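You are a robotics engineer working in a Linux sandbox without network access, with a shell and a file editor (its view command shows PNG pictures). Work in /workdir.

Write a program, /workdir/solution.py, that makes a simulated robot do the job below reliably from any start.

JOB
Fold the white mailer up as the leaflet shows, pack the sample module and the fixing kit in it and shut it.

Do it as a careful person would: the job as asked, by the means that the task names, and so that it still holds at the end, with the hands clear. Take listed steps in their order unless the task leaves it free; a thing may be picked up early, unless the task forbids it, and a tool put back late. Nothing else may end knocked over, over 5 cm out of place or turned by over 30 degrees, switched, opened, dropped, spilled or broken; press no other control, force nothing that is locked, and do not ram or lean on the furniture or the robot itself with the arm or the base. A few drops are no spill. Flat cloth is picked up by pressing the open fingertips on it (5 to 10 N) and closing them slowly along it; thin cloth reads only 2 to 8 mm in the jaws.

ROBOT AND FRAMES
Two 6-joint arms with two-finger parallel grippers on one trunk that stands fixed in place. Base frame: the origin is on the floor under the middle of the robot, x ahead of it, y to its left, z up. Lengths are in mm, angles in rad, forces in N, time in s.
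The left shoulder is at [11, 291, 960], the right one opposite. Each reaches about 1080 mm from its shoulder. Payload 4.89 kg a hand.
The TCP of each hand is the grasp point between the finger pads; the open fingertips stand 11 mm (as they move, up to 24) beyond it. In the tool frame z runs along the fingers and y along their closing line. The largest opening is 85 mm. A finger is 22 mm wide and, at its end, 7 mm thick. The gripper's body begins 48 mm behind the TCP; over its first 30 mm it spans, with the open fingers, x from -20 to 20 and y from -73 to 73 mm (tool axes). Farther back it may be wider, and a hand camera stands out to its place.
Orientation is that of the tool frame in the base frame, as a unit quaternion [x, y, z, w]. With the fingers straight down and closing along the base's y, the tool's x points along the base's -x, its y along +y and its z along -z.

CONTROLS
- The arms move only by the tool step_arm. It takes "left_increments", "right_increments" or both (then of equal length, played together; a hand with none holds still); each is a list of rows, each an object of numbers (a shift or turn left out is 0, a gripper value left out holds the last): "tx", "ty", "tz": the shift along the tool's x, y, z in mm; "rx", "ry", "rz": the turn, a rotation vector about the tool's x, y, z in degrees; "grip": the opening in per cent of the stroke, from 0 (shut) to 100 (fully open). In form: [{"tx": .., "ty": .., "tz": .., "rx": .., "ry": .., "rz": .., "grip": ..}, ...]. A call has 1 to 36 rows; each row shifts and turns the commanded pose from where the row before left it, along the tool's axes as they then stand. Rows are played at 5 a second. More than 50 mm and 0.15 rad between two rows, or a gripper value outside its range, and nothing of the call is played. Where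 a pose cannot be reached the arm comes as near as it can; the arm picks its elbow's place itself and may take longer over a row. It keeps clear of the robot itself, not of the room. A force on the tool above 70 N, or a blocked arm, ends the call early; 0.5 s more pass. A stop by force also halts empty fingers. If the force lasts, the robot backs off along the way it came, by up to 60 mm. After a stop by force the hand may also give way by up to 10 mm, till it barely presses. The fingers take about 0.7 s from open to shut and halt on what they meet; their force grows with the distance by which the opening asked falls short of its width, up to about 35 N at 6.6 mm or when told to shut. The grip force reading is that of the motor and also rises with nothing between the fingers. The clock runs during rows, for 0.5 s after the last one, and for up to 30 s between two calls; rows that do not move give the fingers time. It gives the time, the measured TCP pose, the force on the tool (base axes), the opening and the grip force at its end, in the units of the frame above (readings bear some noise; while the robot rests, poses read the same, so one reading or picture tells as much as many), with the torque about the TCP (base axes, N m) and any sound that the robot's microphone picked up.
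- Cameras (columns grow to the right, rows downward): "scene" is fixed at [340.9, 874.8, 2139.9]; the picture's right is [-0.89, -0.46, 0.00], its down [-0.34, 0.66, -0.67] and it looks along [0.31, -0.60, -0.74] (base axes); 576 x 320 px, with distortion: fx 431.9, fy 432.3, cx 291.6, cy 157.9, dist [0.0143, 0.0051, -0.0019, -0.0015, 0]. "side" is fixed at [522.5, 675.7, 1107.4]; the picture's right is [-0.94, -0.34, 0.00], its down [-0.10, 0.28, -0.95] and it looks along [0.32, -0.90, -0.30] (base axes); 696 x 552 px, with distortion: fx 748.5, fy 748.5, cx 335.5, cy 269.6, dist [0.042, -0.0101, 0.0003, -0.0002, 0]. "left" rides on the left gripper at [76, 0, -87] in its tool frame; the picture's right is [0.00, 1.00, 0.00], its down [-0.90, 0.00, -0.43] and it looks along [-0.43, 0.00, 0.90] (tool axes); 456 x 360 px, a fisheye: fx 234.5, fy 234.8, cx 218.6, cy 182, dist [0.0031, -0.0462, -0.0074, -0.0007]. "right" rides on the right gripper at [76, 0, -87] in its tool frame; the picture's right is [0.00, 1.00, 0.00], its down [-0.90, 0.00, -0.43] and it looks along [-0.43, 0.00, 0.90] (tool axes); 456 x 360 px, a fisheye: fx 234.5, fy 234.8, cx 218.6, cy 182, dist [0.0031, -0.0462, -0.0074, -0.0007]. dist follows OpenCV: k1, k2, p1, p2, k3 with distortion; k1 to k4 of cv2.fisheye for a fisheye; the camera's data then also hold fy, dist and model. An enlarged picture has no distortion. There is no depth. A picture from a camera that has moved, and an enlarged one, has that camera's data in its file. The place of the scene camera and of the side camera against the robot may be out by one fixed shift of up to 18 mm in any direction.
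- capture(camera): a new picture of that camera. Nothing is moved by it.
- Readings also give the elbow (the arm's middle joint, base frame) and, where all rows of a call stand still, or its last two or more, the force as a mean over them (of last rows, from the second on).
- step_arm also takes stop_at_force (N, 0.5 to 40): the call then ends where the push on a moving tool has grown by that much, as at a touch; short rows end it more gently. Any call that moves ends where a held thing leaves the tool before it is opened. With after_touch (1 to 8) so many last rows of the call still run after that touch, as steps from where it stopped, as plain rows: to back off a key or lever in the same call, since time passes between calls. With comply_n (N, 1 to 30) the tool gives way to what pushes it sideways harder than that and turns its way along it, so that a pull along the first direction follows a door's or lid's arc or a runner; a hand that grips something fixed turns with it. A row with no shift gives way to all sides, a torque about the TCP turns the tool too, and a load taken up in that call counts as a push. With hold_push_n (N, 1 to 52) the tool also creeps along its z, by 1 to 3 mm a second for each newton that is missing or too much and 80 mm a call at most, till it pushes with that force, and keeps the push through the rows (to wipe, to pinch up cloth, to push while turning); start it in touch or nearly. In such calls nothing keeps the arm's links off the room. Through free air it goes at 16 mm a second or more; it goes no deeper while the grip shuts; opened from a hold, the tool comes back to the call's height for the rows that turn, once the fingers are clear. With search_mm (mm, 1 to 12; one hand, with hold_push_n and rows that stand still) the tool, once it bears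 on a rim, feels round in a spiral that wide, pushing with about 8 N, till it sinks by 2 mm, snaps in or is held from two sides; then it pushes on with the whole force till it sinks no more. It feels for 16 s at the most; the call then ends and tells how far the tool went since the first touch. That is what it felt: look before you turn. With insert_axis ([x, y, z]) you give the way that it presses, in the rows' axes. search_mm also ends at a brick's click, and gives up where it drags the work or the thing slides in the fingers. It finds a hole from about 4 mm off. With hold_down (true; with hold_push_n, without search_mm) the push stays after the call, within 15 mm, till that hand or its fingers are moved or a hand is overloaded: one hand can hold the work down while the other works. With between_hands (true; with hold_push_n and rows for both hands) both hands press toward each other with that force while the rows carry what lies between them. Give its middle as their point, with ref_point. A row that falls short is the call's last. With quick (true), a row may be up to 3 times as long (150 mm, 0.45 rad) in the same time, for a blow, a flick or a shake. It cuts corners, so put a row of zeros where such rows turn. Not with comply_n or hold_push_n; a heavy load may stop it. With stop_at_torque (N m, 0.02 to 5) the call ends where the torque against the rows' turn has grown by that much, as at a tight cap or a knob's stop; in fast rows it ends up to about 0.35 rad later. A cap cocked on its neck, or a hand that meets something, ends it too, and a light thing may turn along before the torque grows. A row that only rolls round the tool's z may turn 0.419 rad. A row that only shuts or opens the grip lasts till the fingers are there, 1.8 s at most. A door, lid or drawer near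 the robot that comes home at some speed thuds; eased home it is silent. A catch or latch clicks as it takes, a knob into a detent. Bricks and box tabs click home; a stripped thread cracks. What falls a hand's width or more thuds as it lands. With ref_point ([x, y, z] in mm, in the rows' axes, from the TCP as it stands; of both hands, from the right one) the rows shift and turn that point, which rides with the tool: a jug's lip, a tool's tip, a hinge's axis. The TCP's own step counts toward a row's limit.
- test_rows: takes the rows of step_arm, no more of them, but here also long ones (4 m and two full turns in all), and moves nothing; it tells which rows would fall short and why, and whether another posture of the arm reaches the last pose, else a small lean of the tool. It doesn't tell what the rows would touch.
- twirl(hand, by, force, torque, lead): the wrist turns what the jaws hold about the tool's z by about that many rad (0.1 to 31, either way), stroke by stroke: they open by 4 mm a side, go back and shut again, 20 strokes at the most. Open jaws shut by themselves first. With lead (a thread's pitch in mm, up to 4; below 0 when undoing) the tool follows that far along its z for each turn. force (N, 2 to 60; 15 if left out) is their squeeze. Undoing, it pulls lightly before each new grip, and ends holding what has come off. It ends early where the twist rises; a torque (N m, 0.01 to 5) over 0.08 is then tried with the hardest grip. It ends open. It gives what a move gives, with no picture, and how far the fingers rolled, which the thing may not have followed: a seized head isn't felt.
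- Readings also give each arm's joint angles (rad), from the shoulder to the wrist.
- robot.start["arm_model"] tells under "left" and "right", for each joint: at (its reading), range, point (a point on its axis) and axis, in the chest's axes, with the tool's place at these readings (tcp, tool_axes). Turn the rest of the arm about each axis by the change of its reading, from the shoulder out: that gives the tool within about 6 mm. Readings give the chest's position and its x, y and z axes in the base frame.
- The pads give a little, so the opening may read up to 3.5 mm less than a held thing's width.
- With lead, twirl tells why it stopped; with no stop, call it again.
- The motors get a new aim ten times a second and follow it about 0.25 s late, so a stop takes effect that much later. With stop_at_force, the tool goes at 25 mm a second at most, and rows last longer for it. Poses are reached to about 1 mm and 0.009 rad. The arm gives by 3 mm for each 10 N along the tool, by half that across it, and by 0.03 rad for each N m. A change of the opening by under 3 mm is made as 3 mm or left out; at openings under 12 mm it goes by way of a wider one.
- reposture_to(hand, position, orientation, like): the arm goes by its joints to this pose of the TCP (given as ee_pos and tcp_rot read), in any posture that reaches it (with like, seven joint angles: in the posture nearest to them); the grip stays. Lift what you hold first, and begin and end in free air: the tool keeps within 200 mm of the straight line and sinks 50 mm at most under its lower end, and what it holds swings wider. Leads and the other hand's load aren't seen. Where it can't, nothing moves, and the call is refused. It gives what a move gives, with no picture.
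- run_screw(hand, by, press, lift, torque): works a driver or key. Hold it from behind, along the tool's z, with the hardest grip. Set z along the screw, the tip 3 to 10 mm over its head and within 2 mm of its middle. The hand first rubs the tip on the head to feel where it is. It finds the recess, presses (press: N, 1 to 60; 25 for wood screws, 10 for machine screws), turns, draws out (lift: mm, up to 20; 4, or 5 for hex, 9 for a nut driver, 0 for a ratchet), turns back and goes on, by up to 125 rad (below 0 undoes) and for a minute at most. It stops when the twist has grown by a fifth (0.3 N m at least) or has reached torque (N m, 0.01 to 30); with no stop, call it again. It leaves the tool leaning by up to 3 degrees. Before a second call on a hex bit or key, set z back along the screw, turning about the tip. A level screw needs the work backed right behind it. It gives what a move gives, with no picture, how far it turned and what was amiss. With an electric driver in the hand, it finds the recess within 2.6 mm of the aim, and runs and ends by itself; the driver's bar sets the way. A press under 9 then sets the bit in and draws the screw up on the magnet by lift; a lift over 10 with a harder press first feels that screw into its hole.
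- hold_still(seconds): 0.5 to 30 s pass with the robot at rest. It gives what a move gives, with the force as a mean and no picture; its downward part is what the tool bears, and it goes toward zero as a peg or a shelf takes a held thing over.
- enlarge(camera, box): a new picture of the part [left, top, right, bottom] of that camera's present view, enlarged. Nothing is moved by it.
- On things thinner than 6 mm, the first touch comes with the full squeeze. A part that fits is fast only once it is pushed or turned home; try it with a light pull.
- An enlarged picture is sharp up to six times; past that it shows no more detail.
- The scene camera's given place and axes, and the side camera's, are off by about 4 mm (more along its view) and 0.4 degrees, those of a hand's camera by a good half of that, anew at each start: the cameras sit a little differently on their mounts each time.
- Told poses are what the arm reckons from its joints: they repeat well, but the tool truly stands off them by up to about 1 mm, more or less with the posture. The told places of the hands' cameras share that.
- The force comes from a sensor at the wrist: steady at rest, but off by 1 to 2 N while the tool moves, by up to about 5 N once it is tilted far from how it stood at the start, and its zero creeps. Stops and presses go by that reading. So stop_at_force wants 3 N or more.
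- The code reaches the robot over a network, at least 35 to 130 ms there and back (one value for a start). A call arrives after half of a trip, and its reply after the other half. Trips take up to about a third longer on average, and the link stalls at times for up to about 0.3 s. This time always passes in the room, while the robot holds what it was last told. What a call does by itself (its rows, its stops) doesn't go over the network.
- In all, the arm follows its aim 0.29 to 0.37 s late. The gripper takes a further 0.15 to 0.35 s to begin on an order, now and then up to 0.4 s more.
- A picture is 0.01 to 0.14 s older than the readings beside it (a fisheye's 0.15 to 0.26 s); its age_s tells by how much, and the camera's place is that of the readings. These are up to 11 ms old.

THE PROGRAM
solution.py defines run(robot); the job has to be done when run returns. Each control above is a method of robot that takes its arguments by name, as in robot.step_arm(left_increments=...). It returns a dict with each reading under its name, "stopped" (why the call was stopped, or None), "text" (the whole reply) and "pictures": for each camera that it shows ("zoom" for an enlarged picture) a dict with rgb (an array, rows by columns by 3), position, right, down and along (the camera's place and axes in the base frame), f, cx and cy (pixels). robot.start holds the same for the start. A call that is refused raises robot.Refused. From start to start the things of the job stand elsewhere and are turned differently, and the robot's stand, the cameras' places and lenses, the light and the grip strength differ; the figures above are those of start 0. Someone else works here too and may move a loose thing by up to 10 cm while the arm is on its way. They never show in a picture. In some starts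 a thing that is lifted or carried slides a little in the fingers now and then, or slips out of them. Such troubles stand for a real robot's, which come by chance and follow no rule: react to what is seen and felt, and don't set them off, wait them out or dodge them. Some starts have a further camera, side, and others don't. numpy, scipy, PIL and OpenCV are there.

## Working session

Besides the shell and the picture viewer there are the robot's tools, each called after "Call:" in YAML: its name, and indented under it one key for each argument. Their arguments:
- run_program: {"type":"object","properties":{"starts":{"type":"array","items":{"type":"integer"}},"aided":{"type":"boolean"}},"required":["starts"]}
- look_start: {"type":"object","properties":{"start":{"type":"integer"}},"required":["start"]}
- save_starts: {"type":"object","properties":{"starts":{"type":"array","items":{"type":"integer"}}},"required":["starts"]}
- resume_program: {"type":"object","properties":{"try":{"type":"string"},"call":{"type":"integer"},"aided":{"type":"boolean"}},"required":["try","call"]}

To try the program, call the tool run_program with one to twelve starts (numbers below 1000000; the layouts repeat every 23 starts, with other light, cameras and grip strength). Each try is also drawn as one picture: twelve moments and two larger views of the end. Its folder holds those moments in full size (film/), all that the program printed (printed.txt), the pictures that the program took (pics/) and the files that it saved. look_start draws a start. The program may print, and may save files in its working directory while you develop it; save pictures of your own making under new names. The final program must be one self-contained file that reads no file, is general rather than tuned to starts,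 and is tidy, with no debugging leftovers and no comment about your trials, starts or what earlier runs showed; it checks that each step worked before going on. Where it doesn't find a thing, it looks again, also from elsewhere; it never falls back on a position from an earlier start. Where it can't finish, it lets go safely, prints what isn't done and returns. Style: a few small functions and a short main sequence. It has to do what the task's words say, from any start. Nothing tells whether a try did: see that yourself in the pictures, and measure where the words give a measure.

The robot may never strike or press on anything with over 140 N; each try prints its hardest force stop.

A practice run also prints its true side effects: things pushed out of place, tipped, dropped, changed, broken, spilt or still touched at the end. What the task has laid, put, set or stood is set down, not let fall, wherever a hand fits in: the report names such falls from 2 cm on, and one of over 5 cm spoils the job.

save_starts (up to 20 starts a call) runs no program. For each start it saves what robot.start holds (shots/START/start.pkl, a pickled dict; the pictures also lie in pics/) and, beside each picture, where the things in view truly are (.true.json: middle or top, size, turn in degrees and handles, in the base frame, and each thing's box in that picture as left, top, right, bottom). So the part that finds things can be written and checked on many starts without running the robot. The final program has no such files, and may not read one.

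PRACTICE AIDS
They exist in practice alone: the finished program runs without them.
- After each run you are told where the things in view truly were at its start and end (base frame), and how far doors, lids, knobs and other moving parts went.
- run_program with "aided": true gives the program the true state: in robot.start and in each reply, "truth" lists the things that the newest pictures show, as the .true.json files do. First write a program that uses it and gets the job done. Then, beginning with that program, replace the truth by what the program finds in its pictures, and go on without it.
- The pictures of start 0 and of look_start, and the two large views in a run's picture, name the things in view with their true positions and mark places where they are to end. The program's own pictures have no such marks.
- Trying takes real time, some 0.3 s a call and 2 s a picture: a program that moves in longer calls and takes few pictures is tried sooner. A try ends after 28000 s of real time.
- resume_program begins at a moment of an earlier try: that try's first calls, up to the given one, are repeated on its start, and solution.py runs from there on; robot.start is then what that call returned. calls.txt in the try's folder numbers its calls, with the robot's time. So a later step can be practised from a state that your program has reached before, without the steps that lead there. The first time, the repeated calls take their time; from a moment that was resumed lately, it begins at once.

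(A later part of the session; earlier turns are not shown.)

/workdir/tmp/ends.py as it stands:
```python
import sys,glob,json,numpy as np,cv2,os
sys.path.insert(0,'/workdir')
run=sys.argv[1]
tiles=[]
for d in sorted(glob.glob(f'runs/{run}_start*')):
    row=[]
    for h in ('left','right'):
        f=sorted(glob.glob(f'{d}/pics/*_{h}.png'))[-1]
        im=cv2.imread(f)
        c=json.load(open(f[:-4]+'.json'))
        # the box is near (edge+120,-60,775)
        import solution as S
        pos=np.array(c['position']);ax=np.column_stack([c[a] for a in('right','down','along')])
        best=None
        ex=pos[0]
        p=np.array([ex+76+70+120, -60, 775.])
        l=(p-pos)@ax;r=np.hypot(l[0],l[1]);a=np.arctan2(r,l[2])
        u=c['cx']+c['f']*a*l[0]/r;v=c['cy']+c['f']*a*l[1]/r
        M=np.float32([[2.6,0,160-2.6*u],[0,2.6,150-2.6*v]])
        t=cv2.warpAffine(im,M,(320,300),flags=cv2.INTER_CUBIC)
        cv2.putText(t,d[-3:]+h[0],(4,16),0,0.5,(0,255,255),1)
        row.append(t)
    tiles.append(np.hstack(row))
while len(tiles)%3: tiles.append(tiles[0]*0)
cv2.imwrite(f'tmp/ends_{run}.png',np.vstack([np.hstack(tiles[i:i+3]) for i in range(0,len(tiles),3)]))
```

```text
truly, at the start (base frame, mm): white mailer middle [786.0, -188.0, 741.0], turned -141.0 degrees; sample module middle [741.0, 179.0, 752.0], turned 2.0 degrees; white mailer inside top [789.0, -191.0, 743.0], turned -141.0 degrees; fixing kit middle [734.0, -501.0, 749.0], turned 134.0 degrees; white mailer right inner wall middle [629.0, -315.0, 741.0], turned to 0.0 degrees (shut 90.0, open 0.0); white mailer right wall top middle [657.0, -293.0, 741.0], turned to 0.0 degrees (shut 90.0, open 0.0); white mailer right outer wall middle [685.0, -271.0, 741.0], turned to -0.0 degrees (shut 90.0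, open 0.0); white mailer front wall middle [732.0, -121.0, 741.0], turned to 0.0 degrees (shut 90.0, open 0.0); white mailer right front ear middle [640.0, -197.0, 741.0], turned to -0.0 degrees (shut 90.0, open 0.0); white mailer left front ear middle [825.0, -47.0, 741.0], turned to -0.0 degrees (shut 90.0, open 0.0); white mailer right back ear middle [748.0, -329.0, 741.0], turned to 0.0 degrees (shut 90.0, open 0.0); white mailer right lid wing middle [808.0, -391.0, 741.0], turned to 0.0 degrees (shut 90.0, open 0.0); white mailer left outer wall middle [888.0, -105.0, 741.0], turned to -0.0 degrees (shut 90.0, open 0.0); white mailer left wall top middle [916.0, -83.0, 741.0], turned to 0.0 degrees (shut 90.0, open 0.0); white mailer back wall middle [841.0, -255.0, 741.0], turned to -0.0 degrees (shut 90.0, open 0.0); white mailer left inner wall middle [943.0, -61.0, 741.0], turned to 0.0 degrees (shut 90.0, open 0.0)
truly, at the end (base frame, mm): white mailer middle [715.0, -58.0, 741.0], turned -92.0 degrees; sample module middle [710.0, -57.0, 755.0], turned -93.0 degrees; white mailer inside top [719.0, -58.0, 743.0], turned -92.0 degrees; fixing kit middle [712.0, -55.0, 776.0], turned -92.0 degrees; white mailer right wall top middle [712.0, -153.0, 806.0], turned to 92.2 degrees (shut 90.0, open 0.0); white mailer left wall top middle [719.0, 37.0, 807.0], turned to 89.6 degrees (shut 90.0, open 0.0); white mailer left front ear middle [688.0, 39.0, 773.0], turned to 89.5 degrees (shut 90.0, open 0.0); white mailer right front ear middle [681.0, -152.0, 773.0], turned to 89.5 degrees (shut 90.0, open 0.0); white mailer right outer wall middle [712.0, -156.0, 774.0], turned to 89.6 degrees (shut 90.0, open 0.0); white mailer left outer wall middle [719.0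, 41.0, 774.0], turned to 89.6 degrees (shut 90.0, open 0.0); white mailer left lid wing middle [720.0, 30.0, 780.0], turned to 89.1 degrees (shut 90.0, open 0.0); white mailer right lid wing middle [713.0, -145.0, 780.0], turned to 89.1 degrees (shut 90.0, open 0.0); white mailer left inner wall middle [719.0, 34.0, 775.0], turned to 89.7 degrees (shut 90.0, open 0.0); white mailer right inner wall middle [712.0, -149.0, 774.0], turned to 87.2 degrees (shut 90.0, open 0.0); white mailer right back ear middle [741.0, -154.0, 772.0], turned to 89.5 degrees (shut 90.0, open 0.0); white mailer left back ear middle [748.0, 36.0, 772.0], turned to 89.5 degrees (shut 90.0, open 0.0)
truly, parts that move: white mailer right inner wall turns from 90 (shut) to 0 (open) degrees: 0 at the start, 0 to 110.3 on the way, 87.2 at the end; white mailer right wall top turns from 90 (shut) to 0 (open) degrees: 0 at the start, 0 to 99.4 on the way, 92.2 at the end; white mailer right outer wall turns from 90 (shut) to 0 (open) degrees: -0 at the start, -2.2 to 92.8 on the way, 89.6 at the end; white mailer front wall turns from 90 (shut) to 0 (open) degrees: 0 at the start, 0 to 140 on the way, 89.2 at the end; white mailer right front ear turns from 90 (shut) to 0 (open) degrees: -0 at the start, -10.4 to 171.7 on the way, 89.5 at the end; white mailer left front ear turns from 90 (shut) to 0 (open) degrees: -0 at the start, -10.4 to 165.4 on the way, 89.5 at the end; white mailer right back ear turns from 90 (shut) to 0 (open) degrees: 0 at the start, -76.2 to 168.3 on the way, 89.5 at the end; white mailer right lid wing turns from 90 (shut) to 0 (open) degrees: 0 at the start, -0.4 to 161.7 on the way, 89.1 at the end
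The mailer is folded, packed and shut.

start 270: the program ran to its end; ended at 693 s after 380 calls; force stops 0; side effects: none; picture: runs/075_start270/film.png
truly, at the start (base frame, mm): white mailer middle [769.0, -137.0, 741.0], turned -152.0 degrees; sample module middle [712.0, 162.0, 752.0], turned 145.0 degrees; white mailer inside top [771.0, -140.0, 743.0], turned -152.0 degrees; fixing kit middle [739.0, -482.0, 749.0], turned -42.0 degrees; white mailer right inner wall middle [590.0, -231.0, 741.0], turned to -0.0 degrees (shut 90.0, open 0.0); white mailer right lid wing middle [751.0, -340.0, 741.0], turned to 0.0 degrees (shut 90.0, open 0.0); white mailer right back ear middle [704.0, -267.0, 741.0], turned to 0.0 degrees (shut 90.0, open 0.0); white mailer right wall top middle [621.0, -214.0, 741.0], turned to -0.0 degrees (shut 90.0, open 0.0); white mailer right outer wall middle [653.0, -198.0, 741.0], turned to -0.0 degrees (shut 90.0, open 0.0); white mailer front wall middle [729.0, -60.0, 741.0], turned to 0.0 degrees (shut 90.0, open 0.0); white mailer right front ear middle [624.0, -117.0, 741.0], turned to -0.0 degrees (shut 90.0, open 0.0); white mailer left front ear middle [835.0, -6.0, 741.0], turned to -0.0 degrees (shut 90.0, open 0.0); white mailer lid middle [849.0, -289.0, 741.0], turned to -0.0 degrees (shut 90.0, open 0.0); white mailer back wall middle [810.0, -214.0, 741.0], turned to -0.0 degrees (shut 90.0, open 0.0); white mailer tuck flap middle [887.0, -360.0, 741.0], turned to -0.0 degrees (shut 90.0, open 0.0)
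truly, at the end (base frame, mm): white mailer middle [721.0, -61.0, 741.0], turned -90.0 degrees; sample module middle [716.0, -63.0, 755.0], turned 90.0 degrees; white mailer inside top [725.0, -61.0, 743.0], turned -90.0 degrees; fixing kit middle [719.0, -61.0, 776.0], turned 90.0 degrees; white mailer right wall top middle [721.0, -156.0, 807.0], turned to 90.3 degrees (shut 90.0, open 0.0); white mailer left wall top middle [721.0, 34.0, 806.0], turned to 92.5 degrees (shut 90.0, open 0.0); white mailer right front ear middle [690.0, -156.0, 773.0], turned to 89.5 degrees (shut 90.0, open 0.0); white mailer left front ear middle [690.0, 34.0, 773.0], turned to 89.5 degrees (shut 90.0, open 0.0); white mailer right outer wall middle [721.0, -160.0, 774.0], turned to 89.6 degrees (shut 90.0, open 0.0); white mailer right lid wing middle [722.0, -148.0, 780.0], turned to 89.1 degrees (shut 90.0, open 0.0); white mailer left outer wall middle [721.0, 37.0, 774.0], turned to 89.6 degrees (shut 90.0, open 0.0); white mailer right inner wall middle [721.0, -152.0, 775.0], turned to 89.1 degrees (shut 90.0, open 0.0); white mailer left lid wing middle [722.0, 26.0, 780.0], turned to 89.1 degrees (shut 90.0, open 0.0); white mailer left inner wall middle [721.0, 30.0, 774.0], turned to 86.9 degrees (shut 90.0, open 0.0); white mailer right back ear middle [750.0, -156.0, 772.0], turned to 89.5 degrees (shut 90.0, open 0.0); white mailer left back ear middle [750.0, 34.0, 772.0], turned to 89.5 degrees (shut 90.0, open 0.0)
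truly, parts that move: white mailer right inner wall turns from 90 (shut) to 0 (open) degrees: -0 at the start, -0 to 100 on the way, 89.1 at the end; white mailer right lid wing turns from 90 (shut) to 0 (open) degrees: 0 at the start, -0.1 to 160.3 on the way, 89.1 at the end; white mailer right back ear turns from 90 (shut) to 0 (open) degrees: 0 at the start, -76.7 to 172 on the way, 89.5 at the end; white mailer right wall top turns from 90 (shut) to 0 (open) degrees: -0 at the start, -0 to 99.4 on the way, 90.3 at the end; white mailer right outer wall turns from 90 (shut) to 0 (open) degrees: -0 at the start, -2.1 to 91.8 on the way, 89.6 at the end; white mailer front wall turns from 90 (shut) to 0 (open) degrees: 0 at the start, 0 to 144.5 on the way, 89.3 at the end; white mailer right front ear turns from 90 (shut) to 0 (open) degrees: -0 at the start, -21.9 to 169.7 on the way, 89.5 at the end; white mailer left front ear turns from 90 (shut) to 0 (open) degrees: -0 at the start, -21.9 to 170.1 on the way, 89.5 at the end
The mailer is folded, packed and shut.
```

```bash
cd /workdir && python tmp/ends.py 075 && cmp solution.py runs/075_start270/solution.py && cmp solution.py runs/074_start248/solution.py && echo same && grep -h Trouble runs/07[45]_start*/printed.txt | sed 's/stopped in row.*: the held/the held/' | sort | uniq -c; grep -l Trouble runs/07[45]_start*/printed.txt | wc -l; grep -nE "open\(|truth|pickle|import os|print\(" solution.py; sed -n '722,865p' solution.py
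```

```text
same
      3 Trouble with packing the fixing kit: the held thing left the tool; the commanded pose is now the measured one
      2 Trouble with packing the sample module: the fingers came down on the sample module
      1 Trouble with packing the sample module: the held thing left the tool; the commanded pose is now the measured one
      2 Trouble with putting the fixing kit aside: the held thing left the tool; the commanded pose is now the measured one
      1 Trouble with putting the sample module aside: the fingers came down on the sample module
      1 Trouble with putting the sample module aside: the held thing left the tool; the commanded pose is now the measured one
      1 Trouble with putting the sample module aside: the sample module is not between the fingers
      1 Trouble with raising the right wall: the fingers did not get under the side wall
      1 Trouble with shutting the lid: the held thing left the tool; the commanded pose is now the measured one
9
1157:                print(f"Drawing the {hand} hand back: {trouble}")
1168:            print(f"Trouble with {name}: {trouble}")
1179:            print("Not done:", ", ".join(name for name, *_ in STEPS[number:]))
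1181:    print("The mailer is folded, packed and shut.")
    bot.move(hand, front_hold(bot.box, hand, 0, lean))
    require(bot.has_card(hand), "the front wall is not between the fingers")


def lower_box(bot):
    """Sets the lifted box down. If it touches early, it has slid in the fingers, which then take it anew."""
    if bot.move(bot.holder, front_hold(bot.box, bot.holder), turn=4, stop_at_force=6):
        regrip(bot)


def regrip(bot):
    hand = bot.holder
    bot.move(hand, drawn_back(bot.aim[hand]._replace(width=20), 2))
    bot.move(hand, drawn_back(front_hold(bot.box, hand, 20), 3), turn=4)
    bot.move(hand, front_hold(bot.box, hand))
    require(bot.has_card(hand), "the front wall is not between the fingers")


def let_go(bot, then):
    """The hand that has the box opens, draws back and goes on to that pose."""
    hand, bot.holder = bot.holder, None
    bot.move(hand, drawn_back(bot.aim[hand]._replace(width=44), 3))
    bot.move(hand, drawn_back(bot.aim[hand], 90), then)


def free_hands(bot):
    """Brings both hands to rest."""
    if bot.holder:
        let_go(bot, lookout(bot, bot.holder))
    bot.move_both([lookout(bot, hand) for hand in HANDS])


def bring_to_workplace(bot):
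    """Takes the box by its front wall and sets it square before the robot."""
    free_hands(bot)
    find_box(bot)
    take_front_wall(bot, "left")
    bot.box = Frame((bot.edge + 115, WORK_Y, TABLE), -90)
    bot.move("left", shifted(bot.aim["left"], 6 * UP), shifted(front_hold(bot.box, "left"), 6 * UP), step=20, turn=5)
    bot.holder = "left"
    lower_box(bot)
    confirm_box(bot, "right")


def hold_for(bot, hand, lean=15):
    """Has the other hand hold the front wall, so that this one is free for its own side."""
    holder = OTHER[hand]
    if bot.holder == holder:
        bot.move(holder, front_hold(bot.box, holder, 0, lean), turn=4)
    else:
        take_front_wall(bot, holder, lean)
        if bot.holder:
            let_go(bot, shifted(beside(bot.box, hand), 40 * UP))
        bot.holder = holder
    bot.move(hand, beside(bot.box, hand))


def along_lid(angle):
    """The direction so many degrees forward of upright."""
    return np.array((0, -sin(angle), cos(angle)))


def wing_hold(box, wall, lid, width=0):
    """Where the right hand takes the lid's wing by its faces, with the back wall and the lid at these angles."""
    along = along_lid(lid)
    return box.pose((112, 54, 1.5) + 65 * along_lid(wall) + 62 * along, (1, 0, 0) + 0.2 * along, along, width)


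def lean_lid_back(bot, lid, lean=15):
    """Stands the back wall upright and bends the lid, which now leans by about lid, back out of the way."""
    hold_for(bot, "right", lean)
    opened = wing_hold(bot.box, -8, lid, 85)
    bot.move("right", shifted(drawn_back(opened, 110), 40 * UP), drawn_back(opened, 50))
    require(not bot.move("right", opened, stop_at_force=6), "the fingers ran into the lid's wing")
    bot.move("right", opened._replace(width=0))
    require(bot.has_card("right"), "the lid's wing is not between the fingers")
    bot.move("right", wing_hold(bot.box, 2, -45), step=10, turn=4)
    bot.wait(2)
    bot.move("right", wing_hold(bot.box, 2, -15), step=10, turn=5)
    bot.move("right", wing_hold(bot.box, 2, -15, 60))
    opened = wing_hold(bot.box, -3, -18, 60)
    bot.move("right", opened, drawn_back(opened, 50), shifted(drawn_back(opened, 110), 40 * UP),
             beside(bot.box, "right"))


def fold_round(bot, hand, crease, end, gap, seconds=0):
    """Pushes a flap with an upright crease round onto its panel, so that it springs back square.

    The panel is at the front (end -1) or the back (end 1). The fingertips stop gap short of it.
    """
    track = [(75, -52, 0), (34, -52, 0), (34, -5, 0), (26, 15, 0), (12, 28, 3), (-5, 33, 6), (-22, 32, 9),
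             (-30, gap + 5, 10), (-34, gap, 10), (-25, gap + 10, 10), (-5, 37, 6), (25, 39, 0), (75, 39, 0)]
    poses = [from_side(bot.box, hand, np.add(crease, (out, -end * inward, 0)), 32, swing=-end * swing)
             for out, inward, swing in track]
    bot.move(hand, poses[0])
    bot.move(hand, *poses[1:9], *[poses[8]] * round(5 * seconds), step=12)
    bot.move(hand, *poses[9:], step=20)


def fold_ears(bot, hand):
    hold_for(bot, hand)
    for end in (-1, 1):
        fold_round(bot, hand, (95, 59 * end, 22), end, 17.5)
    bot.move(hand, from_side(bot.box, hand, (185, 70, 100), 45))
    views = look(bot, [hand])
    for end in (-1, 1):
        unfolded = on_side(hand, [(u, 60 * end, 40) for u in (122, 128, 134)])
        require(is_clear(views, bot.box, unfolded), "an ear still sticks out")
    bot.move(hand, beside(bot.box, hand))


def leading_finger(box, hand, out, along, height, slope, width):
    """The hand with the inner face of its inner finger's tip at a place measured from the side wall's foot."""
    tip = (98 + out + width / 2 * sin(slope), along, height - width / 2 * cos(slope))
    return from_side(box, hand, tip, slope, width)


def raise_side_wall(bot, hand):
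    """The other hand tips the box, so that this one gets under its side wall and bends it up."""
    hold_for(bot, hand)
    box, holder, side = bot.box, OTHER[hand], SIDE[hand]
    tipped = Frame(box.point(3 * side, 0, 32), box.yaw, 11 * side)
    under = [leading_finger(box, hand, out, -15, 14, 32, 0) for out in (155, 112)]
    up = [(108, 32), (96, 58), (76, 83), (50, 99), (22, 107), (-6, 108), (12, 80), (14, 50)]
    away = [(25, 70), (80, 65), (105, 48), (160, 55)]
    up, away = ([leading_finger(box, hand, out, -15, height, 40, 0) for out, height in keys] for keys in (up, away))
    bot.move(hand, shifted(under[0], 40 * UP), under[0])
    bot.move(holder, front_hold(tipped, holder), turn=4)
    blocked = bot.move(hand, under[1], stop_at_force=4)
    if blocked:
        bot.move(hand, under[0])
    lower_box(bot)
    require(not blocked, "the fingers did not get under the side wall")
    bot.move(hand, *up, step=14)
    upright_wall = leading_finger(box, hand, 0.8, -15, 50, 40, 0)
    touched = bot.move(hand, shifted(upright_wall, 12 * side * box.axes[:, 0]), step=2, stop_at_force=4)
    offset = (bot.aim[hand].tip - upright_wall.tip) @ box.axes[:, 0]
    bot.move(hand, *away, beside(box, hand), step=30)
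    risen = is_clear(look(bot, [hand]), box, on_side(hand, [(215, v, 0) for v in (-35, -20, -5)]))
    require(touched and risen, "the side wall has not risen")
    if abs(offset) > 2.2:
        bot.box = Frame(box.point(offset, 0, 0), box.yaw)
        regrip(bot)
```

View /workdir/tmp/ends_075.png

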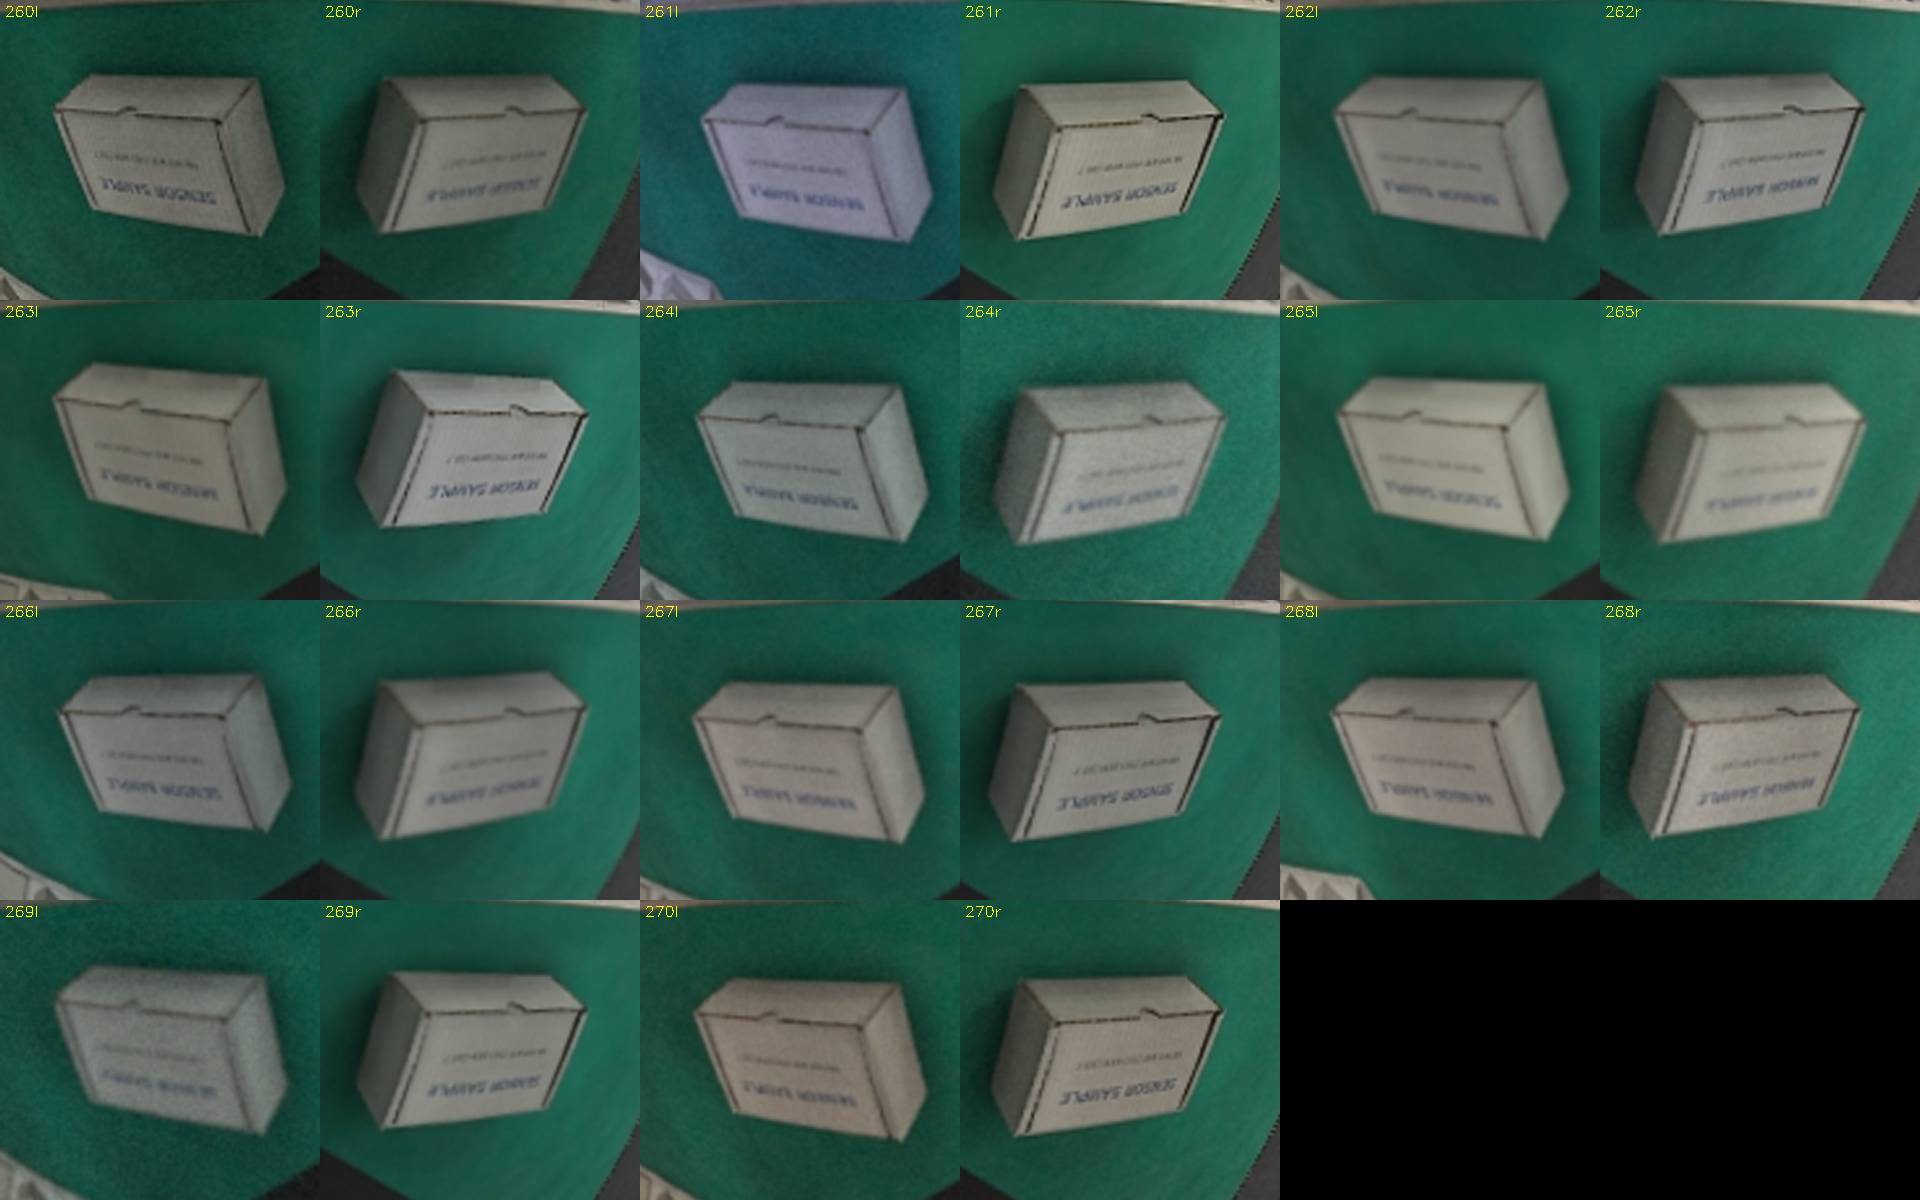

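```bash
cd /workdir; echo ---; grep -n "#" solution.py | cut -c1-160; echo ---; python -m pyflakes solution.py 2>&1 | head; grep -n "wait(" solution.py
```

```text
---
19:SHOULDERS = {"left": 60 + 420j, "right": 60 - 420j}  # first joints of the arms, as x + y * 1j
20:REACH = 885  # from there, with the fingers straight down
21:TABLE = 740  # height of the packing table
22:WORK_Y = -60  # where along the table the box is folded
25:# A pose of a hand: the point between its fingertips, its tool axes and its opening.
38:# ---------------------------------------------------------------- geometry
115:# ---------------------------------------------------------------- moving
134:        self.edge = 600  # x of the table's front edge; a rough figure till it has been seen
135:        self.ends = None  # y of the table's two ends
136:        self.box = self.outline = self.holder = None  # the box's place, its present shape and the hand that has it
211:# Where the hands look from: x from the table's edge, y outward from the work, height and inward turn.
234:# ---------------------------------------------------------------- seeing
341:    return points[(points[:, 1] < 45) | (points[:, 2] < 55)]  # the lid rises from the rest
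453:# ---------------------------------------------------------------- sliding the flat blank
455:# Points of the blank as u + v * 1j: its centre of weight, its outermost corners, and its inner corners (nooks)
456:# with the way that each one opens.
462:CLEARED = {"left": WORK_Y + 290, "right": WORK_Y - 520}  # the stretch of the table that is cleared for the blank
573:# ---------------------------------------------------------------- raising the back wall and the front wall
633:    for stage, seconds in ((keys[3:6], 3), (keys[5:7], 5)):  # the crease needs time to yield
694:# ---------------------------------------------------------------- folding the sides, while one hand has the front wall
874:    if bot.retrying:  # the wall may be curled by now, and the outer finger has to stand it up
904:# ---------------------------------------------------------------- moving the contents
906:# level: the height at which it lies in the box; depth: how far down its sides the fingers may reach there
1030:# ---------------------------------------------------------------- shutting the lid
1123:# ---------------------------------------------------------------- the job
---
python3.13: No module named pyflakes
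149:    def wait(self, seconds):
291:    bot.wait(0.5)
635:        bot.wait(seconds)
685:    bot.wait(4)
799:    bot.wait(2)
1076:        bot.wait(2)
1114:    bot.wait(6)
1117:    bot.wait(3)
```

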